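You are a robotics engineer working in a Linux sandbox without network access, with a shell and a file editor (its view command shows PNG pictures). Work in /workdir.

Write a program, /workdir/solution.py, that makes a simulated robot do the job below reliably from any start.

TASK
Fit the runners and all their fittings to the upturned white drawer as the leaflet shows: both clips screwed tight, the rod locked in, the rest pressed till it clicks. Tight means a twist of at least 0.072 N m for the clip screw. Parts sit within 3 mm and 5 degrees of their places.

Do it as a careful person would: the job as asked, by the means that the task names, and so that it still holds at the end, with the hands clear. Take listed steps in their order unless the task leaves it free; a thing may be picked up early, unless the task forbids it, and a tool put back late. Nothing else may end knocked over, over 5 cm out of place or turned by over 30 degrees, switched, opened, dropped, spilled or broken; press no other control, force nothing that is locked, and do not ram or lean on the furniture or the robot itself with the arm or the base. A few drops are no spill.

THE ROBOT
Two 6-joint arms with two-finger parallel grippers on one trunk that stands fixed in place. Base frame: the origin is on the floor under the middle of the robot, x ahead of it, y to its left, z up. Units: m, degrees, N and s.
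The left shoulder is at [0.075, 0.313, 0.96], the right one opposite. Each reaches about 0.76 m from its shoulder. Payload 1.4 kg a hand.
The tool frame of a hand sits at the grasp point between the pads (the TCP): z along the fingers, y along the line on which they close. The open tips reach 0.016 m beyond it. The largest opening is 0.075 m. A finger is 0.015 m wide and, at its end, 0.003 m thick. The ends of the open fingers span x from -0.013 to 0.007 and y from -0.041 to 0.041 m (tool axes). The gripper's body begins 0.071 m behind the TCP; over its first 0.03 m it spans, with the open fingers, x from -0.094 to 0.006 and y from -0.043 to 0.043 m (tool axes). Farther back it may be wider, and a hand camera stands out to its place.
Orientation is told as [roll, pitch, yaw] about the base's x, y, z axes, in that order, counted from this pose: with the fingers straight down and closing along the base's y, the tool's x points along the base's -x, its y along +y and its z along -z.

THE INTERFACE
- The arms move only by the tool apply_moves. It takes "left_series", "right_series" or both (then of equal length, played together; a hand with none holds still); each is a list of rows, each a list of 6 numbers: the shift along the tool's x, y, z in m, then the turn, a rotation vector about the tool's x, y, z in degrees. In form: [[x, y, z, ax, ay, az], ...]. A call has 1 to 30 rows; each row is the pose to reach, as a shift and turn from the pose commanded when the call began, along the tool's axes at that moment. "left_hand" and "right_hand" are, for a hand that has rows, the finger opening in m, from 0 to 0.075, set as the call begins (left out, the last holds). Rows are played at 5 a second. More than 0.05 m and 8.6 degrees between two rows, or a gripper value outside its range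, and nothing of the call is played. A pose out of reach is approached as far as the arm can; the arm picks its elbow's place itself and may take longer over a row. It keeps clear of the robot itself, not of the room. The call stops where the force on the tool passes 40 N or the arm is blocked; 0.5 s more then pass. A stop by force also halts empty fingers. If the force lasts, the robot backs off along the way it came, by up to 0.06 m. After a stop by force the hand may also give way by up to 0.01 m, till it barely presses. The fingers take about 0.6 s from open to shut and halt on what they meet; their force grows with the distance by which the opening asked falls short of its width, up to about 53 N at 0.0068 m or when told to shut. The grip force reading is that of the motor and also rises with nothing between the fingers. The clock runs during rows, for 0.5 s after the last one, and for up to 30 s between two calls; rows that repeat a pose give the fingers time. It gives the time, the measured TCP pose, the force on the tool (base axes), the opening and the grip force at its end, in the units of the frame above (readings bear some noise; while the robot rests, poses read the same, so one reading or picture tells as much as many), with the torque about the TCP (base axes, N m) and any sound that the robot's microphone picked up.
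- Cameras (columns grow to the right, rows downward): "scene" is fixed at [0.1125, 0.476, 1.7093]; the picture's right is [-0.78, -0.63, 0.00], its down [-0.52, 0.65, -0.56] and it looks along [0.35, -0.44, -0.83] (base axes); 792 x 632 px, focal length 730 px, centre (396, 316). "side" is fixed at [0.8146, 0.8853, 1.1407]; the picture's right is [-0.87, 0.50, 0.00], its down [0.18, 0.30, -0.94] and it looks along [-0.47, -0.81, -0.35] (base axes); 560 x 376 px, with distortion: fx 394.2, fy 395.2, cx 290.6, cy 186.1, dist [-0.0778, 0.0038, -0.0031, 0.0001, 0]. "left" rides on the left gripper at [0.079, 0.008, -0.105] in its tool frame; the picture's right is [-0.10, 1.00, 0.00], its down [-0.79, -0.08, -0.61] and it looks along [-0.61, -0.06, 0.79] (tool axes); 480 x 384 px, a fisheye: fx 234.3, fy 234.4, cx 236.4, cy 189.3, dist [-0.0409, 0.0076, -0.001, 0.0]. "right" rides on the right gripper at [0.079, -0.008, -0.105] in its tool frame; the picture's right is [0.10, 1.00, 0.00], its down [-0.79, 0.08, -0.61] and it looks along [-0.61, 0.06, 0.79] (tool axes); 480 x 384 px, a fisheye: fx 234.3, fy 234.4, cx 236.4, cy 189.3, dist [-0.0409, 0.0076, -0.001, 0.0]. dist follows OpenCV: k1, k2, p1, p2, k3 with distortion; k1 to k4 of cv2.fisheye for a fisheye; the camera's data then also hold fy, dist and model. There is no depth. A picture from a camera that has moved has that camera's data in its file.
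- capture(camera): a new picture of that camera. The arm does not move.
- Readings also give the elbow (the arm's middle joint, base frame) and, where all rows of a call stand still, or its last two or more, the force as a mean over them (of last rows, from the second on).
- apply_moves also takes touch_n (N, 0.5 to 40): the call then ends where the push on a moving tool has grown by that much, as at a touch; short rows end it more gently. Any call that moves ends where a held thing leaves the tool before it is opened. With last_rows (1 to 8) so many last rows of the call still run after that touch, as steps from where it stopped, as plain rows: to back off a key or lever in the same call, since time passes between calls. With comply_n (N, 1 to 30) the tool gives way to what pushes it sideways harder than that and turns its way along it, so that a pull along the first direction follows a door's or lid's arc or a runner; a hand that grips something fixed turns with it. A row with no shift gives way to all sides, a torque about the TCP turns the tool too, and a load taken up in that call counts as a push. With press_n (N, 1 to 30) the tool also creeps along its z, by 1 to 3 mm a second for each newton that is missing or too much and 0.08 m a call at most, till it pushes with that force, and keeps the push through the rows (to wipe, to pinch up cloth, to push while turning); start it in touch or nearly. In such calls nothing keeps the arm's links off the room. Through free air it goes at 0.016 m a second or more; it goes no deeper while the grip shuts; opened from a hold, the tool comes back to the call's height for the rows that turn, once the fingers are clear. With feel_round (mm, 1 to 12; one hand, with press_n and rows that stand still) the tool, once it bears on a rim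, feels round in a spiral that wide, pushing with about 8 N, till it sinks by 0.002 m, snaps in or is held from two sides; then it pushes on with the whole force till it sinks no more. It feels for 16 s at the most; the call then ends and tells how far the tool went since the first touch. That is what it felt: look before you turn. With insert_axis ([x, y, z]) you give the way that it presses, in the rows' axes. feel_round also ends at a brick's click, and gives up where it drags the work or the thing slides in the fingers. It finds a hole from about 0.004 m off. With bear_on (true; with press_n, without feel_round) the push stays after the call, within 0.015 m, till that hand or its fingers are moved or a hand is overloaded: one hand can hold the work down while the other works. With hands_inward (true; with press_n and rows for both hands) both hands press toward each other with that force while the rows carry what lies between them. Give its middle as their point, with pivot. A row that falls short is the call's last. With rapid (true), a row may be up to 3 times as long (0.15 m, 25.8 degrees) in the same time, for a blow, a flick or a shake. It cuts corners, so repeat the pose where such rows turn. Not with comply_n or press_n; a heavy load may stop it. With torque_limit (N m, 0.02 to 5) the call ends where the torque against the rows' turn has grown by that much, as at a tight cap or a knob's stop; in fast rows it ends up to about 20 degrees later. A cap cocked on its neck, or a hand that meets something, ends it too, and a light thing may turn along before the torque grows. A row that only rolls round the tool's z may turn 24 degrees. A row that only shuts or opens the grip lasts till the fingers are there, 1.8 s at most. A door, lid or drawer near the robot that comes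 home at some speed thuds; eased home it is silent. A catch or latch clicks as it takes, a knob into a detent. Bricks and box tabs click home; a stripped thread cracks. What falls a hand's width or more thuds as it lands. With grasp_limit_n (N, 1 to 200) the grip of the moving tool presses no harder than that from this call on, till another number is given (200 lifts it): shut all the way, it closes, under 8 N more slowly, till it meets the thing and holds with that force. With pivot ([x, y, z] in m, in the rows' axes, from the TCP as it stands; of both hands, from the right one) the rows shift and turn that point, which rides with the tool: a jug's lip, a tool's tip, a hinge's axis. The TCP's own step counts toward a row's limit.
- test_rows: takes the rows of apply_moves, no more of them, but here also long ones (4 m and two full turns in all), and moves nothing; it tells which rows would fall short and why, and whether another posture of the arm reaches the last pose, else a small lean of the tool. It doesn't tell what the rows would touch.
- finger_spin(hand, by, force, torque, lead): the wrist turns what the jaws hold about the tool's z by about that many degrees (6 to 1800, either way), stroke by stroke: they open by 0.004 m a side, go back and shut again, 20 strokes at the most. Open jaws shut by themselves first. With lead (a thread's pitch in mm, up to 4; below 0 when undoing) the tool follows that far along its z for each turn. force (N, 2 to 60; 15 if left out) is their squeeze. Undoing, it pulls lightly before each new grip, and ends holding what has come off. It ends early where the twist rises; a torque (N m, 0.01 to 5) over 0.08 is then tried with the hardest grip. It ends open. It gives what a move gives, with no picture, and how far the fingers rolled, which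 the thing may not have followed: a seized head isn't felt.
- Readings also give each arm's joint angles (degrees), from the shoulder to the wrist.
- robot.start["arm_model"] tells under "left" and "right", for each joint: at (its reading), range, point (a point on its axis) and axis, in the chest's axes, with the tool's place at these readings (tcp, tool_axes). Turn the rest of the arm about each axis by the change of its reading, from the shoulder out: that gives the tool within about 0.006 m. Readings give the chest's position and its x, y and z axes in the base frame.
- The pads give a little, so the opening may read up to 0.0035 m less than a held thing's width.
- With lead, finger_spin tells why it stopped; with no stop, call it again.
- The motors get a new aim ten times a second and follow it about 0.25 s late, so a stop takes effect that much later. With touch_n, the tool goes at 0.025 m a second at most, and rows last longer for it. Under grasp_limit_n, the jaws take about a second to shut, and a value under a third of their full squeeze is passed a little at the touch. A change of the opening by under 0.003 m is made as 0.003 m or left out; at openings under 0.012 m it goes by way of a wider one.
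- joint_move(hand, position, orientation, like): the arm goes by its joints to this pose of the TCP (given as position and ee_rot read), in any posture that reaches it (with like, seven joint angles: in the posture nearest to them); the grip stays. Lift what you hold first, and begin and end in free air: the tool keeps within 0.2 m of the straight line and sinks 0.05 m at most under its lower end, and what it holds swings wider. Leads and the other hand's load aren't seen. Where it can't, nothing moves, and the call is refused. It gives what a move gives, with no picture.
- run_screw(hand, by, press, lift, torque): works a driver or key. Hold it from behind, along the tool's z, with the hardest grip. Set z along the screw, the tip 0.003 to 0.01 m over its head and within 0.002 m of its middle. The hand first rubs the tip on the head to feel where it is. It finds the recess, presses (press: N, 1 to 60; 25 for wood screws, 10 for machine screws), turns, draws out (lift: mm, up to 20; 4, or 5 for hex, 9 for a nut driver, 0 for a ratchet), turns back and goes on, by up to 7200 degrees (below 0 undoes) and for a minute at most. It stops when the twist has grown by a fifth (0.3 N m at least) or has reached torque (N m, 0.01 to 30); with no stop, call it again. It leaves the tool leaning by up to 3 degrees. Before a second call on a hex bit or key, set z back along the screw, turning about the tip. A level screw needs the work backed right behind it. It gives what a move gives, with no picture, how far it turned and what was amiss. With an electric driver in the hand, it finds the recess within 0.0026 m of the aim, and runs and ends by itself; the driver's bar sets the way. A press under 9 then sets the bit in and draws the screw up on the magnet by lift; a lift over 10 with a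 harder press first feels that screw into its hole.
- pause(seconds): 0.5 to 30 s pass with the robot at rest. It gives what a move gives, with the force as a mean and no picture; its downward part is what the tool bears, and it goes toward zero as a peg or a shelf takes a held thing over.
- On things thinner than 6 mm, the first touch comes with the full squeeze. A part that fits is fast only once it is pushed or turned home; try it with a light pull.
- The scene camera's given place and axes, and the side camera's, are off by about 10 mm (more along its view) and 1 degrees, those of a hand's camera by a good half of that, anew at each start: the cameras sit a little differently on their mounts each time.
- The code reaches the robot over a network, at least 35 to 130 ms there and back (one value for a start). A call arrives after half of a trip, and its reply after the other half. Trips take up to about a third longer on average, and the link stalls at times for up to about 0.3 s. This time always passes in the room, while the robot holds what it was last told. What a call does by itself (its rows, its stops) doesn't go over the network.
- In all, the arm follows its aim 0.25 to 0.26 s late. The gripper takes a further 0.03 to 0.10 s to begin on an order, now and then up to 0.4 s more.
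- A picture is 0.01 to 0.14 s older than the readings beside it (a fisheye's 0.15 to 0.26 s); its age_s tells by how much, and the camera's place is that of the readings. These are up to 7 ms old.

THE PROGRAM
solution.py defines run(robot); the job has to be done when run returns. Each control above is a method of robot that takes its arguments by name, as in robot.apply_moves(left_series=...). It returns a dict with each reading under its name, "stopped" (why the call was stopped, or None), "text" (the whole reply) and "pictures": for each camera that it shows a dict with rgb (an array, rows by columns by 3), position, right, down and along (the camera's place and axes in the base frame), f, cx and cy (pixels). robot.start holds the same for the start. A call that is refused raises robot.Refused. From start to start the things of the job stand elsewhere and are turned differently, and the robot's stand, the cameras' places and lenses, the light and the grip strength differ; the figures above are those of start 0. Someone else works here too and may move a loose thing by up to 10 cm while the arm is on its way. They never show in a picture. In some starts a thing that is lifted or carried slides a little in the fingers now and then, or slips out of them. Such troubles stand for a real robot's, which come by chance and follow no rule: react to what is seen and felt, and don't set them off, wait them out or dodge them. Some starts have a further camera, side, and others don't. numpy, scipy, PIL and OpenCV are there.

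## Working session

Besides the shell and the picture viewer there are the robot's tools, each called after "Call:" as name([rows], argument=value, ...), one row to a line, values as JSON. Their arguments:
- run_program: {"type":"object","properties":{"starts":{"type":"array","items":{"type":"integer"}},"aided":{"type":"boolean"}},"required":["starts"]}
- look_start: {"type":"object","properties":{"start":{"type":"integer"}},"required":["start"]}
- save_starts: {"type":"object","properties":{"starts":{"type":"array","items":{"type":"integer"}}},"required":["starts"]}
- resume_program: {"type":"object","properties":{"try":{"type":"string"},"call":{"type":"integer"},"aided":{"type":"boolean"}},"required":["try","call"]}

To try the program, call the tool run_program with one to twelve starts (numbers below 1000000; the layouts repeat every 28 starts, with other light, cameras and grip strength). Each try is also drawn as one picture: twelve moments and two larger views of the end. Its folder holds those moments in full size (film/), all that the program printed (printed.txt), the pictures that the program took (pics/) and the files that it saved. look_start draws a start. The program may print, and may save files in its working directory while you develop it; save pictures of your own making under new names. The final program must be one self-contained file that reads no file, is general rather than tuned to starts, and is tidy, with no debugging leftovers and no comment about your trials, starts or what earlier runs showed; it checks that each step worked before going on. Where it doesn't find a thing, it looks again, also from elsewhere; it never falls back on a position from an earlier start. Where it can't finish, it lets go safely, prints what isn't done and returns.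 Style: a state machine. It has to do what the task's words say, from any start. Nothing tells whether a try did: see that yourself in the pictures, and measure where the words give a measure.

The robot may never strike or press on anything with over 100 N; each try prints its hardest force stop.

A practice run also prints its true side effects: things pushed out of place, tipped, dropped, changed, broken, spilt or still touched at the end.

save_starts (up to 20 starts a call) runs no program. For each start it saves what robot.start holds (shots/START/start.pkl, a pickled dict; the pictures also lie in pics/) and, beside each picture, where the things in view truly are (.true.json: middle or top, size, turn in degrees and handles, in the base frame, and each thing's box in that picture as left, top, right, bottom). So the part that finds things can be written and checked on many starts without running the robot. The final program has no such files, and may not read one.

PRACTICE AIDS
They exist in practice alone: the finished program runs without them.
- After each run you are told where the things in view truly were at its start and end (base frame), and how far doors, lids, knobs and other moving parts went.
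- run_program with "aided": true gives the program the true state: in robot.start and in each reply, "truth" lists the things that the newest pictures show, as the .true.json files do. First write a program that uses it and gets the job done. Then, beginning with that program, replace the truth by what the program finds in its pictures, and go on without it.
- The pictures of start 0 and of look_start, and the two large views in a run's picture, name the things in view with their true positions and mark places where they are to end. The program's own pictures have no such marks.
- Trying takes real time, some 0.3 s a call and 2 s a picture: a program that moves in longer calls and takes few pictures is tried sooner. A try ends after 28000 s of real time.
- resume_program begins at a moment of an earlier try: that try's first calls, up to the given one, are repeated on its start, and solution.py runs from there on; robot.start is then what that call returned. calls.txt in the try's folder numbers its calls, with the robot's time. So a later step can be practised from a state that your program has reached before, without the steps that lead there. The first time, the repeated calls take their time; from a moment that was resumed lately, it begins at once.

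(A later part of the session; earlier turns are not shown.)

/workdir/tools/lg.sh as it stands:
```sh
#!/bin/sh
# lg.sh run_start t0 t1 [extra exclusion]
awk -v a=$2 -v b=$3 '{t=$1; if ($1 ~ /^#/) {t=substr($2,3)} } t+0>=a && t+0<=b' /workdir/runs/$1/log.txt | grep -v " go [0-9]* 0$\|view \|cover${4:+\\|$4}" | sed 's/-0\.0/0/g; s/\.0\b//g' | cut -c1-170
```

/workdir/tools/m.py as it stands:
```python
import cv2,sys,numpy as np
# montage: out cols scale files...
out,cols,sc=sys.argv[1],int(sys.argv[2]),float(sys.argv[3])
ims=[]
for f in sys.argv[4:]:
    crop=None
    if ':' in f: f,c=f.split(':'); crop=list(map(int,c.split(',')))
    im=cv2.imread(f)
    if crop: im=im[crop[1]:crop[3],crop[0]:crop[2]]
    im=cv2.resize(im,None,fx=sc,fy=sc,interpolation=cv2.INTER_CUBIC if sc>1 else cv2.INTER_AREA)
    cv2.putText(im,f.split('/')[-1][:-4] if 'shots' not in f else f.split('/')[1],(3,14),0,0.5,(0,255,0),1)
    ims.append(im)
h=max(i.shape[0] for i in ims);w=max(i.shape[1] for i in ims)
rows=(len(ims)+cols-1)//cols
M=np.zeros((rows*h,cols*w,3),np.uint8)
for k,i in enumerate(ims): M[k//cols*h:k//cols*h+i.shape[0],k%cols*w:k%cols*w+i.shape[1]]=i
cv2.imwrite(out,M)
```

Call:
run_program(starts=[280,283,287,293,301,302,1124,1134,1140], aided=true)

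```text
start 280: the program ran to its end; ended at 908 s after 458 calls; force stops 0; side effects: none; picture: runs/030_start280/film.png
truly, at the start (base frame, m): left locking clip middle [0.388, 0.34, 0.741], turned -90.0 degrees; right locking clip middle [0.388, -0.23, 0.741], turned -90.0 degrees; pinion rod middle [0.503, 0.451, 0.756], turned 0.0 degrees; clip screw middle [0.368, 0.4, 0.739], turned -90.0 degrees; release lever middle [0.7, 0.24, 0.727], turned -86.0 degrees; height wheel middle [0.423, 0.4, 0.739], turned -90.0 degrees; left runner middle [0.503, 0.267, 0.754], turned -90.0 degrees; end buffer middle [0.691, 0.403, 0.728], turned 44.0 degrees; soft close damper middle [0.568, 0.33, 0.743], turned -90.0 degrees; white rod bearing middle [0.701, 0.15, 0.731], turned -22.0 degrees; rod lock middle [0.608, 0.385, 0.74], turned -90.0 degrees; release lever middle [0.472, -0.23, 0.743], turned -90.0 degrees; height wheel middle [0.423, -0.29, 0.739], turned -90.0 degrees; right runner middle [0.503, -0.157, 0.754], turned -90.0 degrees; end buffer middle [0.696, -0.283, 0.728], turned -33.0 degrees; soft close damper middle [0.568, -0.22, 0.743], turned -90.0 degrees
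truly, at the end (base frame, m): left locking clip middle [0.402, 0.342, 0.741], turned -91.0 degrees; right locking clip middle [0.393, -0.229, 0.741], turned -91.0 degrees; pinion rod middle [0.522, 0.45, 0.756], turned -1.0 degrees; clip screw middle [0.382, 0.402, 0.739], turned -91.0 degrees; release lever middle [0.482, 0.076, 0.812], turned -128.0 degrees; height wheel middle [0.438, 0.401, 0.739], turned -91.0 degrees; left runner middle [0.516, 0.267, 0.754], turned -91.0 degrees; end buffer middle [0.552, 0.082, 0.813], turned 1.0 degrees; soft close damper middle [0.582, 0.328, 0.743], turned -89.0 degrees; white rod bearing middle [0.706, 0.151, 0.731], turned -8.0 degrees; rod lock middle [0.623, 0.382, 0.74], turned -91.0 degrees; clip screw middle [0.372, -0.289, 0.739], turned -91.0 degrees; release lever middle [0.477, -0.23, 0.743], turned -91.0 degrees; height wheel middle [0.427, -0.29, 0.739], turned -91.0 degrees; right runner middle [0.509, -0.157, 0.754], turned -91.0 degrees; end buffer middle [0.485, 0.023, 0.813], turned 86.0 degrees
left: ['left clip', 'right clip', 'right screw', 'left screw', 'left lever', 'left wheel', 'right lever', 'right wheel', 'right runner', 'left runner', 'left damper', 'left buffer', 'right damper', 'right buffer', 'right bearing', 'left bearing', 'rod', 'right lock', 'left lock'] troubles 0 sim 908 calls 458 real 1390 cpu 118 rss

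start 283: the program ran to its end; ended at 900 s after 452 calls; force stops 0; side effects: none; picture: runs/030_start283/film.png
truly, at the start (base frame, m): left locking clip middle [0.684, 0.045, 0.738], turned 55.0 degrees; right locking clip middle [0.388, -0.4, 0.741], turned -90.0 degrees; pinion rod middle [0.503, 0.28, 0.756], turned 0.0 degrees; clip screw middle [0.368, 0.23, 0.739], turned -90.0 degrees; release lever middle [0.472, 0.17, 0.743], turned -90.0 degrees; height wheel middle [0.436, 0.324, 0.728], turned -152.0 degrees; left runner middle [0.503, 0.097, 0.754], turned -90.0 degrees; end buffer middle [0.692, 0.222, 0.728], turned 124.0 degrees; soft close damper middle [0.569, 0.16, 0.743], turned -90.0 degrees; white rod bearing middle [0.57, 0.327, 0.736], turned 89.0 degrees; rod lock middle [0.608, 0.215, 0.74], turned -90.0 degrees; release lever middle [0.472, -0.4, 0.743], turned -90.0 degrees; height wheel middle [0.423, -0.46, 0.739], turned -90.0 degrees; right runner middle [0.503, -0.327, 0.754], turned -90.0 degrees; end buffer middle [0.414, -0.56, 0.731], turned -92.0 degrees; soft close damper middle [0.692, -0.504, 0.728], turned 137.0 degrees
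truly, at the end (base frame, m): left locking clip middle [0.479, -0.1, 0.813], turned -61.0 degrees; right locking clip middle [0.388, -0.402, 0.741], turned -91.0 degrees; pinion rod middle [0.52, 0.276, 0.756], turned -1.0 degrees; clip screw middle [0.376, 0.229, 0.739], turned -91.0 degrees; release lever middle [0.479, 0.167, 0.743], turned -91.0 degrees; height wheel middle [0.432, 0.333, 0.728], turned -167.0 degrees; left runner middle [0.51, 0.094, 0.754], turned -91.0 degrees; end buffer middle [0.427, 0.18, 0.746], turned 96.0 degrees; soft close damper middle [0.576, 0.156, 0.743], turned -91.0 degrees; white rod bearing middle [0.564, 0.346, 0.731], turned -70.0 degrees; rod lock middle [0.616, 0.21, 0.74], turned -91.0 degrees; clip screw middle [0.367, -0.462, 0.739], turned -91.0 degrees; release lever middle [0.471, -0.403, 0.743], turned -91.0 degrees; height wheel middle [0.421, -0.462, 0.739], turned -90.0 degrees; right runner middle [0.503, -0.33, 0.754], turned -91.0 degrees; end buffer middle [0.414, -0.561, 0.73], turned -90.0 degrees
left: ['left clip', 'right clip', 'right screw', 'left screw', 'left lever', 'left wheel', 'right lever', 'right wheel', 'right runner', 'left runner', 'left damper', 'left buffer', 'right damper', 'right buffer', 'right bearing', 'left bearing', 'rod', 'right lock', 'left lock'] troubles 0 sim 900 calls 452 real 1497 cpu 118 rss

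start 287: the program ran to its end; ended at 888 s after 453 calls; force stops 0; side effects: none; picture: runs/030_start287/film.png
truly, at the start (base frame, m): left locking clip middle [0.438, 0.22, 0.741], turned -90.0 degrees; right locking clip middle [0.438, -0.35, 0.741], turned -90.0 degrees; pinion rod middle [0.553, 0.33, 0.756], turned 0.0 degrees; clip screw middle [0.418, 0.28, 0.739], turned -90.0 degrees; release lever middle [0.522, 0.22, 0.743], turned -90.0 degrees; height wheel middle [0.368, 0.337, 0.728], turned 129.0 degrees; left runner middle [0.553, 0.147, 0.754], turned -90.0 degrees; end buffer middle [0.528, 0.28, 0.741], turned -90.0 degrees; soft close damper middle [0.619, 0.21, 0.743], turned -90.0 degrees; white rod bearing middle [0.748, 0.117, 0.731], turned 70.0 degrees; rod lock middle [0.658, 0.265, 0.74], turned -90.0 degrees; release lever middle [0.522, -0.35, 0.743], turned -90.0 degrees; height wheel middle [0.473, -0.41, 0.739], turned -90.0 degrees; right runner middle [0.553, -0.277, 0.754], turned -90.0 degrees; end buffer middle [0.367, -0.329, 0.728], turned 77.0 degrees; soft close damper middle [0.618, -0.34, 0.743], turned -90.0 degrees
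truly, at the end (base frame, m): left locking clip middle [0.452, 0.223, 0.741], turned -90.0 degrees; right locking clip middle [0.449, -0.347, 0.741], turned -90.0 degrees; pinion rod middle [0.573, 0.333, 0.756], turned -1.0 degrees; clip screw middle [0.432, 0.284, 0.739], turned -90.0 degrees; release lever middle [0.536, 0.223, 0.743], turned -90.0 degrees; height wheel middle [0.465, 0.28, 0.746], turned -151.0 degrees; left runner middle [0.566, 0.15, 0.754], turned -90.0 degrees; end buffer middle [0.542, 0.283, 0.741], turned -91.0 degrees; soft close damper middle [0.633, 0.212, 0.743], turned -90.0 degrees; white rod bearing middle [0.756, 0.116, 0.731], turned -9.0 degrees; rod lock middle [0.672, 0.266, 0.74], turned -90.0 degrees; release lever middle [0.533, -0.348, 0.743], turned -90.0 degrees; height wheel middle [0.483, -0.408, 0.739], turned -90.0 degrees; right runner middle [0.564, -0.275, 0.754], turned -90.0 degrees; end buffer middle [0.57, -0.382, 0.746], turned 172.0 degrees; soft close damper middle [0.629, -0.338, 0.743], turned -90.0 degrees
left: ['left clip', 'right clip', 'right screw', 'left screw', 'left lever', 'left wheel', 'right lever', 'right wheel', 'right runner', 'left runner', 'left damper', 'left buffer', 'right damper', 'right buffer', 'right bearing', 'left bearing', 'rod', 'right lock', 'left lock'] troubles 1 sim 888 calls 453 real 1519 cpu 106 rss

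start 293: the program ran to its end; ended at 807 s after 403 calls; force stops 0; side effects: none; picture: runs/030_start293/film.png
truly, at the start (base frame, m): left locking clip middle [0.388, 0.22, 0.741], turned -90.0 degrees; right locking clip middle [0.388, -0.35, 0.741], turned -90.0 degrees; pinion rod middle [0.503, 0.33, 0.756], turned 0.0 degrees; clip screw middle [0.368, 0.28, 0.739], turned -90.0 degrees; release lever middle [0.472, 0.22, 0.743], turned -90.0 degrees; height wheel middle [0.423, 0.28, 0.739], turned -90.0 degrees; left runner middle [0.503, 0.147, 0.754], turned -90.0 degrees; end buffer middle [0.478, 0.28, 0.741], turned -90.0 degrees; soft close damper middle [0.692, 0.008, 0.728], turned -168.0 degrees; white rod bearing middle [0.49, 0.377, 0.736], turned 90.0 degrees; rod lock middle [0.698, 0.268, 0.727], turned -141.0 degrees; clip screw middle [0.368, -0.41, 0.739], turned -90.0 degrees; release lever middle [0.425, -0.511, 0.727], turned 99.0 degrees; height wheel middle [0.423, -0.41, 0.739], turned -90.0 degrees; right runner middle [0.503, -0.277, 0.754], turned -90.0 degrees; end buffer middle [0.478, -0.41, 0.741], turned -90.0 degrees
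truly, at the end (base frame, m): left locking clip middle [0.391, 0.232, 0.741], turned -90.0 degrees; right locking clip middle [0.39, -0.338, 0.741], turned -90.0 degrees; pinion rod middle [0.51, 0.342, 0.756], turned 0.0 degrees; clip screw middle [0.371, 0.292, 0.739], turned -90.0 degrees; release lever middle [0.475, 0.232, 0.743], turned -90.0 degrees; height wheel middle [0.427, 0.292, 0.739], turned -90.0 degrees; left runner middle [0.506, 0.159, 0.754], turned -90.0 degrees; end buffer middle [0.481, 0.292, 0.741], turned -90.0 degrees; soft close damper middle [0.701, 0.007, 0.728], turned 156.0 degrees; white rod bearing middle [0.485, 0.392, 0.731], turned -90.0 degrees; rod lock middle [0.545, -0.026, 0.812], turned 180.0 degrees; clip screw middle [0.37, -0.399, 0.739], turned -90.0 degrees; release lever middle [0.425, -0.517, 0.727], turned 99.0 degrees; height wheel middle [0.425, -0.398, 0.739], turned -90.0 degrees; right runner middle [0.505, -0.265, 0.754], turned -90.0 degrees; end buffer middle [0.48, -0.398, 0.741], turned -90.0 degrees
left: ['left clip', 'right clip', 'right screw', 'left screw', 'left lever', 'left wheel', 'right lever', 'right wheel', 'right runner', 'left runner', 'left damper', 'left buffer', 'right damper', 'right buffer', 'right bearing', 'left bearing', 'rod', 'right lock', 'left lock'] troubles 0 sim 806 calls 403 real 1319 cpu 97 rss 2

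start 301: the program ran to its end; ended at 900 s after 433 calls; force stops 1, the hardest at 40 N; side effects: dr wheel1 on the floor; dr bearing1 on the floor; picture: runs/030_start301/film.png
truly, at the start (base frame, m): left locking clip middle [0.438, 0.22, 0.741], turned -90.0 degrees; right locking clip middle [0.438, -0.35, 0.741], turned -90.0 degrees; pinion rod middle [0.553, 0.33, 0.756], turned 0.0 degrees; clip screw middle [0.418, 0.28, 0.739], turned -90.0 degrees; release lever middle [0.522, 0.22, 0.743], turned -90.0 degrees; height wheel middle [0.396, 0.373, 0.73], turned 25.0 degrees; left runner middle [0.553, 0.147, 0.754], turned -90.0 degrees; end buffer middle [0.739, 0.128, 0.728], turned 23.0 degrees; soft close damper middle [0.619, 0.21, 0.743], turned -90.0 degrees; white rod bearing middle [0.534, 0.384, 0.731], turned -38.0 degrees; rod lock middle [0.658, 0.265, 0.74], turned -90.0 degrees; release lever middle [0.416, -0.505, 0.727], turned -112.0 degrees; height wheel middle [0.369, -0.45, 0.731], turned 50.0 degrees; right runner middle [0.553, -0.277, 0.754], turned -90.0 degrees; end buffer middle [0.528, -0.41, 0.741], turned -90.0 degrees; soft close damper middle [0.748, -0.168, 0.728], turned 142.0 degrees
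truly, at the end (base frame, m): left locking clip middle [0.435, 0.219, 0.741], turned -91.0 degrees; right locking clip middle [0.425, -0.351, 0.741], turned -91.0 degrees; pinion rod middle [0.552, 0.328, 0.756], turned -1.0 degrees; clip screw middle [0.416, 0.279, 0.739], turned -91.0 degrees; release lever middle [0.519, 0.218, 0.743], turned -91.0 degrees; height wheel middle [0.397, 0.374, 0.728], turned 26.0 degrees; left runner middle [0.548, 0.144, 0.754], turned -91.0 degrees; end buffer middle [0.742, 0.128, 0.728], turned 19.0 degrees; soft close damper middle [0.615, 0.206, 0.743], turned -91.0 degrees; white rod bearing middle [0.534, 0.384, 0.731], turned -38.0 degrees; rod lock middle [0.656, 0.26, 0.74], turned -91.0 degrees; release lever middle [0.418, -0.509, 0.727], turned -96.0 degrees; height wheel middle [0.418, -0.403, 0.008], turned 106.0 degrees; right runner middle [0.542, -0.28, 0.754], turned -91.0 degrees; end buffer middle [0.514, -0.413, 0.741], turned -91.0 degrees; soft close damper middle [0.752, -0.168, 0.728], turned 145.0 degrees
left: ['left clip', 'right clip', 'right screw', 'left screw', 'left lever', 'left wheel', 'right lever', 'right wheel', 'right runner', 'left runner', 'left damper', 'left buffer', 'right damper', 'right buffer', 'right bearing', 'left bearing', 'rod', 'right lock', 'left lock'] troubles 3 sim 900 calls 433 real 1159 cpu 127 rss

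start 302: the program ran to its end; ended at 807 s after 425 calls; force stops 0; side effects: none; picture: runs/030_start302/film.png
truly, at the start (base frame, m): left locking clip middle [0.288, 0.22, 0.741], turned -90.0 degrees; right locking clip middle [0.288, -0.35, 0.741], turned -90.0 degrees; pinion rod middle [0.403, 0.33, 0.756], turned 0.0 degrees; clip screw middle [0.268, 0.28, 0.739], turned -90.0 degrees; release lever middle [0.372, 0.22, 0.743], turned -90.0 degrees; height wheel middle [0.438, 0.38, 0.731], turned 179.0 degrees; left runner middle [0.403, 0.147, 0.754], turned -90.0 degrees; end buffer middle [0.216, 0.257, 0.728], turned -117.0 degrees; soft close damper middle [0.469, 0.21, 0.743], turned -90.0 degrees; white rod bearing middle [0.597, 0.001, 0.731], turned 129.0 degrees; rod lock middle [0.508, 0.265, 0.74], turned -90.0 degrees; clip screw middle [0.268, -0.41, 0.739], turned -90.0 degrees; release lever middle [0.372, -0.35, 0.743], turned -90.0 degrees; height wheel middle [0.218, -0.332, 0.728], turned -17.0 degrees; right runner middle [0.403, -0.277, 0.754], turned -90.0 degrees; end buffer middle [0.216, -0.372, 0.728], turned 15.0 degrees
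truly, at the end (base frame, m): left locking clip middle [0.291, 0.224, 0.741], turned -90.0 degrees; right locking clip middle [0.288, -0.346, 0.741], turned -90.0 degrees; pinion rod middle [0.408, 0.334, 0.756], turned 0.0 degrees; clip screw middle [0.271, 0.284, 0.739], turned -90.0 degrees; release lever middle [0.376, 0.224, 0.743], turned -90.0 degrees; height wheel middle [0.438, 0.38, 0.731], turned 179.0 degrees; left runner middle [0.406, 0.15, 0.754], turned -90.0 degrees; end buffer middle [0.216, 0.257, 0.728], turned -117.0 degrees; soft close damper middle [0.472, 0.213, 0.743], turned -90.0 degrees; white rod bearing middle [0.612, -0.001, 0.731], turned -174.0 degrees; rod lock middle [0.512, 0.268, 0.74], turned -90.0 degrees; clip screw middle [0.268, -0.406, 0.739], turned -90.0 degrees; release lever middle [0.372, -0.346, 0.743], turned -90.0 degrees; height wheel middle [0.218, -0.332, 0.728], turned -17.0 degrees; right runner middle [0.404, -0.274, 0.754], turned -90.0 degrees; end buffer middle [0.216, -0.372, 0.728], turned 15.0 degrees
left: ['left clip', 'right clip', 'right screw', 'left screw', 'left lever', 'left wheel', 'right lever', 'right wheel', 'right runner', 'left runner', 'left damper', 'left buffer', 'right damper', 'right buffer', 'right bearing', 'left bearing', 'rod', 'right lock', 'left lock'] troubles 1 sim 807 calls 425 real 1079 cpu 116 rss

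start 1124: the program ran to its end; ended at 789 s after 329 calls; force stops 0; side effects: none; picture: runs/030_start1124/film.png
truly, at the start (base frame, m): left locking clip middle [0.238, 0.17, 0.741], turned -90.0 degrees; right locking clip middle [0.238, -0.4, 0.741], turned -90.0 degrees; pinion rod middle [0.353, 0.28, 0.756], turned 0.0 degrees; clip screw middle [0.218, 0.23, 0.739], turned -90.0 degrees; release lever middle [0.322, 0.17, 0.743], turned -90.0 degrees; height wheel middle [0.273, 0.23, 0.739], turned -90.0 degrees; left runner middle [0.353, 0.097, 0.754], turned -90.0 degrees; end buffer middle [0.418, 0.329, 0.728], turned 139.0 degrees; soft close damper middle [0.419, 0.16, 0.743], turned -90.0 degrees; white rod bearing middle [0.544, 0.117, 0.731], turned -5.0 degrees; rod lock middle [0.458, 0.215, 0.74], turned -90.0 degrees; clip screw middle [0.218, -0.46, 0.739], turned -90.0 degrees; release lever middle [0.322, -0.4, 0.743], turned -90.0 degrees; height wheel middle [0.273, -0.46, 0.739], turned -90.0 degrees; right runner middle [0.353, -0.327, 0.754], turned -90.0 degrees; end buffer middle [0.207, -0.56, 0.731], turned -96.0 degrees
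truly, at the end (base frame, m): left locking clip middle [0.265, -0.042, 0.808], turned -90.0 degrees; right locking clip middle [0.265, -0.187, 0.808], turned -90.0 degrees; pinion rod middle [0.353, 0.28, 0.756], turned 0.0 degrees; clip screw middle [0.253, -0.043, 0.81], turned -85.0 degrees; release lever middle [0.322, 0.17, 0.743], turned -90.0 degrees; height wheel middle [0.273, 0.23, 0.739], turned -90.0 degrees; left runner middle [0.353, 0.097, 0.754], turned -90.0 degrees; end buffer middle [0.418, 0.329, 0.728], turned 139.0 degrees; soft close damper middle [0.419, 0.16, 0.743], turned -90.0 degrees; white rod bearing middle [0.544, 0.117, 0.731], turned -5.0 degrees; rod lock middle [0.458, 0.215, 0.74], turned -90.0 degrees; clip screw middle [0.253, -0.187, 0.81], turned -134.0 degrees; release lever middle [0.322, -0.4, 0.743], turned -90.0 degrees; height wheel middle [0.273, -0.46, 0.739], turned -90.0 degrees; right runner middle [0.353, -0.327, 0.754], turned -90.0 degrees; end buffer middle [0.207, -0.56, 0.731], turned -96.0 degrees
left: [] troubles 0 sim 788 calls 329 real 1519 cpu 32 rss 3

start 1134: the program ran to its end; ended at 867 s after 414 calls; force stops 0; side effects: none; picture: runs/030_start1134/film.png
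truly, at the start (base frame, m): left locking clip middle [0.238, 0.37, 0.741], turned -90.0 degrees; right locking clip middle [0.238, -0.2, 0.741], turned -90.0 degrees; pinion rod middle [0.353, 0.48, 0.756], turned 0.0 degrees; clip screw middle [0.168, 0.415, 0.723], turned -107.0 degrees; release lever middle [0.542, 0.37, 0.727], turned 172.0 degrees; height wheel middle [0.17, 0.468, 0.73], turned 167.0 degrees; left runner middle [0.353, 0.297, 0.754], turned -90.0 degrees; end buffer middle [0.306, 0.546, 0.728], turned -157.0 degrees; soft close damper middle [0.419, 0.36, 0.743], turned -90.0 degrees; white rod bearing middle [0.393, 0.415, 0.746], turned -90.0 degrees; rod lock middle [0.458, 0.415, 0.74], turned -90.0 degrees; clip screw middle [0.218, -0.26, 0.739], turned -90.0 degrees; release lever middle [0.322, -0.2, 0.743], turned -90.0 degrees; height wheel middle [0.273, -0.26, 0.739], turned -90.0 degrees; right runner middle [0.353, -0.127, 0.754], turned -90.0 degrees; end buffer middle [0.539, -0.193, 0.728], turned 103.0 degrees
truly, at the end (base frame, m): left locking clip middle [0.264, 0.156, 0.808], turned -91.0 degrees; right locking clip middle [0.264, 0.012, 0.808], turned -90.0 degrees; pinion rod middle [0.353, 0.48, 0.756], turned 0.0 degrees; clip screw middle [0.168, 0.415, 0.723], turned -107.0 degrees; release lever middle [0.542, 0.37, 0.727], turned 172.0 degrees; height wheel middle [0.169, 0.47, 0.728], turned -178.0 degrees; left runner middle [0.353, 0.297, 0.754], turned -90.0 degrees; end buffer middle [0.306, 0.546, 0.728], turned -157.0 degrees; soft close damper middle [0.419, 0.36, 0.743], turned -90.0 degrees; white rod bearing middle [0.393, 0.415, 0.746], turned -90.0 degrees; rod lock middle [0.458, 0.415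, 0.74], turned -90.0 degrees; clip screw middle [0.252, 0.012, 0.81], turned 146.0 degrees; release lever middle [0.322, -0.2, 0.743], turned -90.0 degrees; height wheel middle [0.273, -0.26, 0.739], turned -90.0 degrees; right runner middle [0.353, -0.127, 0.754], turned -90.0 degrees; end buffer middle [0.539, -0.193, 0.728], turned 103.0 degrees
left: ['left screw'] troubles 2 sim 867 calls 414 real 1439 cpu 48 rss 2

start 1140: the program ran to its end; ended at 766 s after 322 calls; force stops 0; side effects: none; picture: runs/030_start1140/film.png
truly, at the start (base frame, m): left locking clip middle [0.238, 0.27, 0.741], turned -90.0 degrees; right locking clip middle [0.534, -0.32, 0.738], turned 95.0 degrees; pinion rod middle [0.353, 0.38, 0.756], turned 0.0 degrees; clip screw middle [0.392, 0.471, 0.723], turned -154.0 degrees; release lever middle [0.314, 0.433, 0.727], turned -85.0 degrees; height wheel middle [0.273, 0.33, 0.739], turned -90.0 degrees; left runner middle [0.353, 0.197, 0.754], turned -90.0 degrees; end buffer middle [0.414, 0.433, 0.728], turned 51.0 degrees; soft close damper middle [0.419, 0.26, 0.743], turned -90.0 degrees; white rod bearing middle [0.546, 0.177, 0.731], turned -80.0 degrees; rod lock middle [0.458, 0.315, 0.74], turned -90.0 degrees; clip screw middle [0.218, -0.36, 0.739], turned -90.0 degrees; release lever middle [0.322, -0.3, 0.743], turned -90.0 degrees; height wheel middle [0.273, -0.36, 0.739], turned -90.0 degrees; right runner middle [0.353, -0.227, 0.754], turned -90.0 degrees; end buffer middle [0.328, -0.36, 0.741], turned -90.0 degrees
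truly, at the end (base frame, m): left locking clip middle [0.265, 0.058, 0.808], turned -90.0 degrees; right locking clip middle [0.265, -0.086, 0.808], turned -90.0 degrees; pinion rod middle [0.353, 0.38, 0.756], turned 0.0 degrees; clip screw middle [0.254, 0.058, 0.815], turned -104.0 degrees; release lever middle [0.314, 0.433, 0.727], turned -85.0 degrees; height wheel middle [0.273, 0.33, 0.739], turned -90.0 degrees; left runner middle [0.353, 0.197, 0.754], turned -90.0 degrees; end buffer middle [0.414, 0.433, 0.728], turned 51.0 degrees; soft close damper middle [0.419, 0.26, 0.743], turned -90.0 degrees; white rod bearing middle [0.546, 0.177, 0.731], turned -80.0 degrees; rod lock middle [0.458, 0.315, 0.74], turned -90.0 degrees; clip screw middle [0.253, -0.086, 0.81], turned -93.0 degrees; release lever middle [0.322, -0.3, 0.743], turned -90.0 degrees; height wheel middle [0.273, -0.36, 0.739], turned -90.0 degrees; right runner middle [0.353, -0.227, 0.754], turned -90.0 degrees; end buffer middle [0.328, -0.36, 0.741], turned -90.0 degrees
left: ['left screw'] troubles 1 sim 766 calls 322 real 1265 cpu 46 rss 3
```

```bash
cd /workdir
python tools/brief.py runs/030_* | cut -c1-160; grep -h "moved" runs/030_start{280,283,287}/log.txt | cut -c1-150
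```

```text
# runs/030_start1124
  107 +42  left clip:  Stg.pc
  149 +47  right clip:  Stg.pc
  196 +269 right screw:  Stg..c =s16xT
  465 +323 left screw:  Stg.c =s11xTxTxT
# runs/030_start1134
  107 +59  left clip:  Stg.4pc
  166 +46  right clip:  Stg.pc
  212 +503 right screw:  Stg.c =s6xTs6xTs4xTssxTxTs4T
  715 +152 left screw:  ?!
# runs/030_start1140
  151 +39  left clip:  Stg.pc
  190 +88  right clip:  Ltg_ Ltg.pc
  278 +303 right screw:  Stg..c =s20xT
  581 +185 left screw:  ?! ? Ltg_ Ltg.c
# runs/030_start280
  122 +61  left lever:  LND ?
  183 +8   left buffer:  ?
  191 +15  right buffer:  ?
  206 +13  right bearing:  ?
  219 +17  left bearing:  ?
  236 +16  right lock:  ?
  252 +68  left lever:  Lt ? Ltg_
  320 +74  left buffer:  LR ? LRg_
  394 +68  right buffer:  LR ? LRg_
  462 +44  right bearing:  LRg_
  506 +58  left bearing:  LND
  564 +10  left lever:  ?
  574 +10  left buffer:  ?
  584 +12  right buffer:  ?
  596 +38  right bearing:  ?
  634 +274 left bearing:  ?DD
# runs/030_start283
  145 +69  left buffer:  LR ? LRg_
  214 +50  right damper:  LND
  264 +20  left clip:  ?
  284 +23  left wheel:  ?
  307 +11  left buffer:  ?
  318 +26  right damper:  ?
  344 +13  right buffer:  ?
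  357 +16  left bearing:  ?
  373 +63  left clip:  LRD ?
  436 +24  left wheel:  ?
  460 +13  left buffer:  ?
  473 +26  right damper:  ?
  499 +12  right buffer:  ?
  511 +21  left bearing:  ?
  532 +58  left clip:  LRD ?
  590 +16  left wheel:  ?
  606 +13  left buffer:  ?
  619 +35  right damper:  ?
  654 +10  right buffer:  ?
  664 +23  left bearing:  ?
  687 +213 left clip:  LRk ? Ltg_DDD
# runs/030_start287
  128 +44  left wheel:  Ltg_
  172 +43  right buffer:  Ltg_
  215 +50  right bearing:  LND
  265 +21  left wheel:  ?
  286 +13  right buffer:  ?
  299 +20  right bearing:  ?
  319 +20  left bearing:  ?
  339 +15  right lock:  ?
  354 +111 right bearing:  LNk ? LRg_
  465 +57  left bearing:  LND
  522 +9   left wheel:  ?
  531 +13  right buffer:  ?
  544 +11  right bearing:  ?
  555 +18  left bearing:  ?
  573 +14  right lock:  ?
  587 +105 left bearing:  LNk ? LRD!
  692 +9   left wheel:  ?
  701 +14  right buffer:  ?
  715 +11  right bearing:  ?
  726 +22  left bearing:  ?
  748 +140 right lock:  ?DDD
# runs/030_start293
  108 +49  left damper:  LND
  157 +16  right lever:  ?
  173 +11  left damper:  ?
  184 +11  right bearing:  ?
  195 +17  left bearing:  ?
  212 +12  left lock:  ?
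  224 +50  left damper:  LND
  274 +16  right lever:  ?
  290 +16  left damper:  ?
  306 +10  right bearing:  ?
  316 +28  left bearing:  ?
  344 +12  left lock:  ?
  356 +65  left damper:  LRk ? LRk ? LRk ? LR
  421 +56  right bearing:  LRg_
  477 +103 left lock:  Ltg_D
  580 +16  right lever:  ?
  596 +20  right bearing:  ?
  616 +30  left bearing:  ?
  646 +49  left lock:  ?D
  695 +17  right lever:  ?
  712 +21  right bearing:  ?
  733 +73  left bearing:  ?D
# runs/030_start301
  175 +81  right wheel:  LtD!!!
  256 +16  left wheel:  ?
  272 +19  right lever:  ?
  291 +368 right wheel:  ?
  659 +241 left buffer:  ?D
# runs/030_start302
  159 +383 right wheel:  ? ?
  542 +70  left buffer:  ? LND
  612 +11  left wheel:  ?
  623 +12  left buffer:  ?
  635 +172 right buffer:  ?!D
  174 moved [-50.3 -3.4 -7.1] (TRUE [-50.7 -2.6 -5.6]) corr [1.7 -6.3 0.0 0.0 0.0 -0.5]
  564 moved [-105.5 -4.7 -9.6] (TRUE [-105.4 -3.6 -8.0]) corr [1.9 0.2 0.0 0.0 0.0 -0.1]
  865 moved [-25.8 -1.2 -3.7] (TRUE [-26.2 0.6 -2.3]) corr [0.6 2.5 -0.0 0.0 0.0 -0.1]
  903 moved [17.6 3.3 -2.3] (TRUE [16.2 2.9 -0.5]) corr [5.2 1.3 -0.0 0.0 0.0 -0.3]
  264 moved [-3.3 -49.8 2.3] (TRUE [-3.3 -50.6 1.1]) corr [1.2 1.5 0.0 0.0 0.0 0.3]
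  428 moved [-54.5 -52.7 2.3] (TRUE [-53.0 -54.4 1.1]) corr [1.4 -0.7 0.0 0.0 0.0 -0.3]
  582 moved [-114.4 -55.6 7.3] (TRUE [-112.5 -58.1 5.9]) corr [1.8 6.1 0.0 0.0 0.0 -0.2]
  817 moved [-27.7 -48.2 3.7] (TRUE [-26.6 -52.0 2.3]) corr [1.9 -4.5 -0.0 0.0 0.0 0.3]
  854 moved [-23.2 -1.4 -4.7] (TRUE [-24.0 -5.6 -5.5]) corr [0.0 -8.5 0.0 0.0 0.0 -0.3]
  895 moved [12.7 2.5 -3.5] (TRUE [10.6 -2.6 -3.4]) corr [1.6 1.1 0.0 0.0 0.0 0.1]
  265 moved [-4.1 -50.7 2.4] (TRUE [-2.5 -52.3 1.7]) corr [2.2 1.5 0.0 0.0 0.0 0.6]
  522 moved [-57.1 -54.6 3.1] (TRUE [-54.3 -56.3 1.9]) corr [0.3 0.0 0.0 0.0 0.0 -0.3]
  692 moved [-108.8 -57.5 5.3] (TRUE [-105.4 -59.8 3.8]) corr [-1.2 3.1 0.0 0.0 0.0 0.1]
  807 moved [-31.4 -51.2 6.5] (TRUE [-28.3 -54.0 5.0]) corr [3.3 0.5 -0.0 0.0 0.0 -0.0]
  845 moved [-28.2 10.7 1.2] (TRUE [-24.6 7.4 -1.2]) corr [-1.0 -5.7 0.0 0.0 0.0 -0.2]
  883 moved [13.4 12.8 2.6] (TRUE [15.3 10.0 2.3]) corr [2.2 0.9 -0.0 0.0 0.0 -0.2]
```

```bash
cd /workdir && sh tools/lg.sh 030_start301 100 700 "sighting\|spot\|pull\|anchor\|held" | cut -c1-150 | head -75
```

```text
  124 missing (left wheel left buffer left bearing)
  175 == right wheel loose 0 #73 [-183.9 -384.2 10.4] tilt 90
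  175 take R 7.3/8.7 w22 o31 lean51c cz0.3 tip [1.5 0 5.2] c [0 1 0] 
  180 drag right 0.03 lean5f cz0 [-78.4 -395 29.7]
  189 reach 1 [1.4 0.4 3] [0.3 1 -0.6] [0.3 0.3 2.3 -0.1 -0.2 0.6]
  207 TROUBLE drag Trouble() (drag)
   #103 t=224 apply_moves {'stopped': 'stopped in row 5 (right hand): the arm was blocked (hand on something outside); the commanded pose is now the m
   #114 t=245 apply_moves {'stopped': 'stopped in row 4 (right hand): the force on the tool passed its limit at 40 N (the readings are from after the 
  245 TROUBLE relocate Trouble() (relocate tour look_at)
  256 == left wheel lost 0 #120 [-156.6 437.8 10.2] tilt 60
  272 == right lever lost 0 #127 [-137.1 -439.5 6.7] tilt 89
  291 == right wheel lost 0 #134 [-183.9 -384.2 10.4] tilt 90
  318 go 5 432
  659 == left buffer lost 0 #300 [185.4 193.4 8] tilt 89
```

```bash
cd /workdir && sh tools/lg.sh 030_start301 186 256 "sighting\|spot" | cut -c1-130 | head -60; grep -a " view" runs/030_start301/log.txt | awk '$1>170 && $1<290' | cut -c1-80; grep -ah " pull" runs/030_start280/log.txt | cut -c1-70 | head -22
```

```text
  189 reach 1 [1.4 0.4 3] [0.3 1 -0.6] [0.3 0.3 2.3 -0.1 -0.2 0.6]
  191 pull 6 2.483 [1.7 -1.6 -10] 0.0459
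  192 pull 7 4.259 [-16.1 4.1 -11.6] 0.0459
  193 pull 8 4.931 [-17.5 3.3 -10.8] 0.0459
  194 pull 9 5.626 [-18.9 3.7 -11.1] 0.0459
  195 pull 10 6.552 [-23 5 -11] 0.0459
  196 pull 10 17.5 [-19.3 4.8 -11.3] 0.0459
  197 pull 11 2.657 [-7.5 -1.5 -8.4] 0.0459
  198 pull 11 25.81 [0.1 -3.2 -9.2] 0.0459
  199 pull 12 2.316 [-6.3 -2.1 -3.1] 0.0459
  200 pull 12 26.74 [-10.3 1.6 -9.5] 0.0459
  202 pull 13 -3.497 [-1.3 -5 -2.7] 0.0459
  203 pull 13 25.64 [-5.8 -0.7 -10.8] 0.0459
  204 pull 14 -2.049 [-14 0.2 -3.3] 0.0459
  206 pull 14 22.22 [0.8 -1.9 -11] 0.0459
   #94 t=207 apply_moves {'stopped': 'stopped in row 3 (right hand): the held thing left the tool; the commanded pose is now the m
  207 TROUBLE drag Trouble() (drag)
  212 anchor [17.5 -5.8 17.5 -1.6 -4.4 0.1]
  214 anchor [15.3 -3.2 19.3 -1.2 -4.4 0.2]
  216 anchor [12.8 -4 17.5 -1 -3.6 0.2]
  218 anchor [11.7 -3.5 18.1 -1.1 -3.4 0.2]
  220 anchor [7.2 -2.2 15.3 -1.1 -2.3 0]
  222 anchor [5.4 -1.6 14.3 -1 -1.9 0.2]
   #103 t=224 apply_moves {'stopped': 'stopped in row 5 (right hand): the arm was blocked (hand on something outside); the command
  226 anchor [18.2 -5.3 18.4 -1.1 -4.7 -0.1]
  230 anchor [-5.4 0.7 0.9 0.2 0.8 0]
  232 anchor [-1.7 0.7 0.1 0.1 0.5 0]
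  234 anchor [-0.7 0.1 -2.8 0.1 0.3 0]
   #114 t=245 apply_moves {'stopped': 'stopped in row 4 (right hand): the force on the tool passed its limit at 40 N (the readings
  245 TROUBLE relocate Trouble() (relocate tour look_at)
  252 anchor [-2.1 4.3 -3 0.4 1.1 0.5]
  254 anchor [0.2 -0.3 0.2 -0.1 0 0.1]
  256 anchor [0.7 0.6 0.7 -0.1 -0.1 0.2]
  256 == left wheel lost 0 #120 [-156.6 437.8 10.2] tilt 60
  182   view 36 #76 0.54 [-1.1 0.3 -0.6 -0.1 0.1 -0.1]
  237   view 37 #111 0.28 [0.0 0.0 0.0 0.0 0.0 0.0]
  242   view 38 #113 0.63 [5.6 1.4 1.1 -0.0 -0.1 0.6]
  264   view 39 #123 0.66 [-0.1 0.5 -0.0 -0.0 0.1 0.7]
  267   view 40 #125 0.57 [0.4 -0.2 0.1 0.0 -0.0 -0.0]
  272   view 41 #127 0.57 [0.3 1.2 -0.1 0.0 -0.2 0.0]
  282   view 42 #130 0.65 [0.8 0.1 -0.3 -0.0 -0.0 -0.0]
  285   view 43 #132 0.58 [0.1 1.0 0.5 -0.2 0.0 -0.1]
  138 pull 6 -0.3316 [2.5 0.6 -6.0] 0.02
  139 pull 7 0.1062 [3.7 0.2 -7.3] 0.02
  140 pull 8 0.06753 [3.5 0.6 -7.2] 0.02
  141 pull 9 -0.04833 [5.5 0.5 -6.8] 0.02
  142 pull 10 -0.1383 [6.6 0.2 -2.0] 0.02
  143 pull 11 -0.1987 [8.7 -0.9 -3.4] 0.02
  144 pull 12 -0.3788 [7.8 -0.4 -2.5] 0.02
  145 pull 13 -1.102 [9.5 -0.6 -2.4] 0.02
  146 pull 14 -1.856 [12.3 0.6 -2.4] 0.02
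  147 pull 15 -2.353 [11.8 0.2 -2.6] 0.02
  148 pull 16 -2.429 [15.0 1.3 -1.8] 0.02
  149 pull 17 -2.804 [13.8 0.3 -2.4] 0.02
  150 pull 17 -8.815 [11.0 -0.3 0.5] 0.02
  151 pull 17 -12.46 [14.0 0.9 0.2] 0.02
  152 pull 17 -17.88 [14.4 0.7 0.1] 0.02
  153 pull 17 -26.13 [11.6 -1.3 -0.5] 0.02
  154 pull 17 -31.95 [15.2 -0.8 0.2] 0.02
  155 pull 17 -37.14 [13.6 -2.5 -0.9] 0.02
  156 pull 17 -43.1 [14.6 -2.1 0.6] 0.02
  158 pull 17 -50.12 [12.0 -4.0 0.6] 0.02
  159 pull 17 -55.6 [13.7 -2.3 0.6] 0.02
  529 pull 6 -0.6668 [3.0 -0.7 -5.9] 0.02
```

```bash
cd /workdir && ls && wc -l src/*.py 2>/dev/null; cat build.sh
```

```text
__pycache__
build.sh
fake
pics
runs
shots
solution.py
src
start0
tools
v
   219 src/a_base.py
   143 src/b_shapes.py
   254 src/c_vision.py
   157 src/d_models.py
   276 src/e_arm.py
   184 src/f_scene.py
   207 src/g_space.py
   452 src/h_grasp.py
   235 src/i_find.py
   780 src/j_job.py
     2 src/x_all.py
    29 src/x_dev.py
    22 src/x_drag.py
    15 src/x_e1.py
    42 src/x_fric.py
    19 src/x_fric2.py
    68 src/x_ins.py
     4 src/x_mode.py
    16 src/x_park.py
    12 src/x_probe.py
    67 src/x_run.py
    31 src/x_simple.py
    27 src/x_survey.py
    12 src/x_survey2.py
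    18 src/x_survey3.py
  3291 total
#!/bin/sh
# usage: build.sh module...   (core modules are always included)
cd /workdir/src && cat a_base.py b_shapes.py c_vision.py d_models.py e_arm.py f_scene.py g_space.py $(for m in "$@"; do echo $m.py; done) > ../solution.py && python -m py_compile ../solution.py
```

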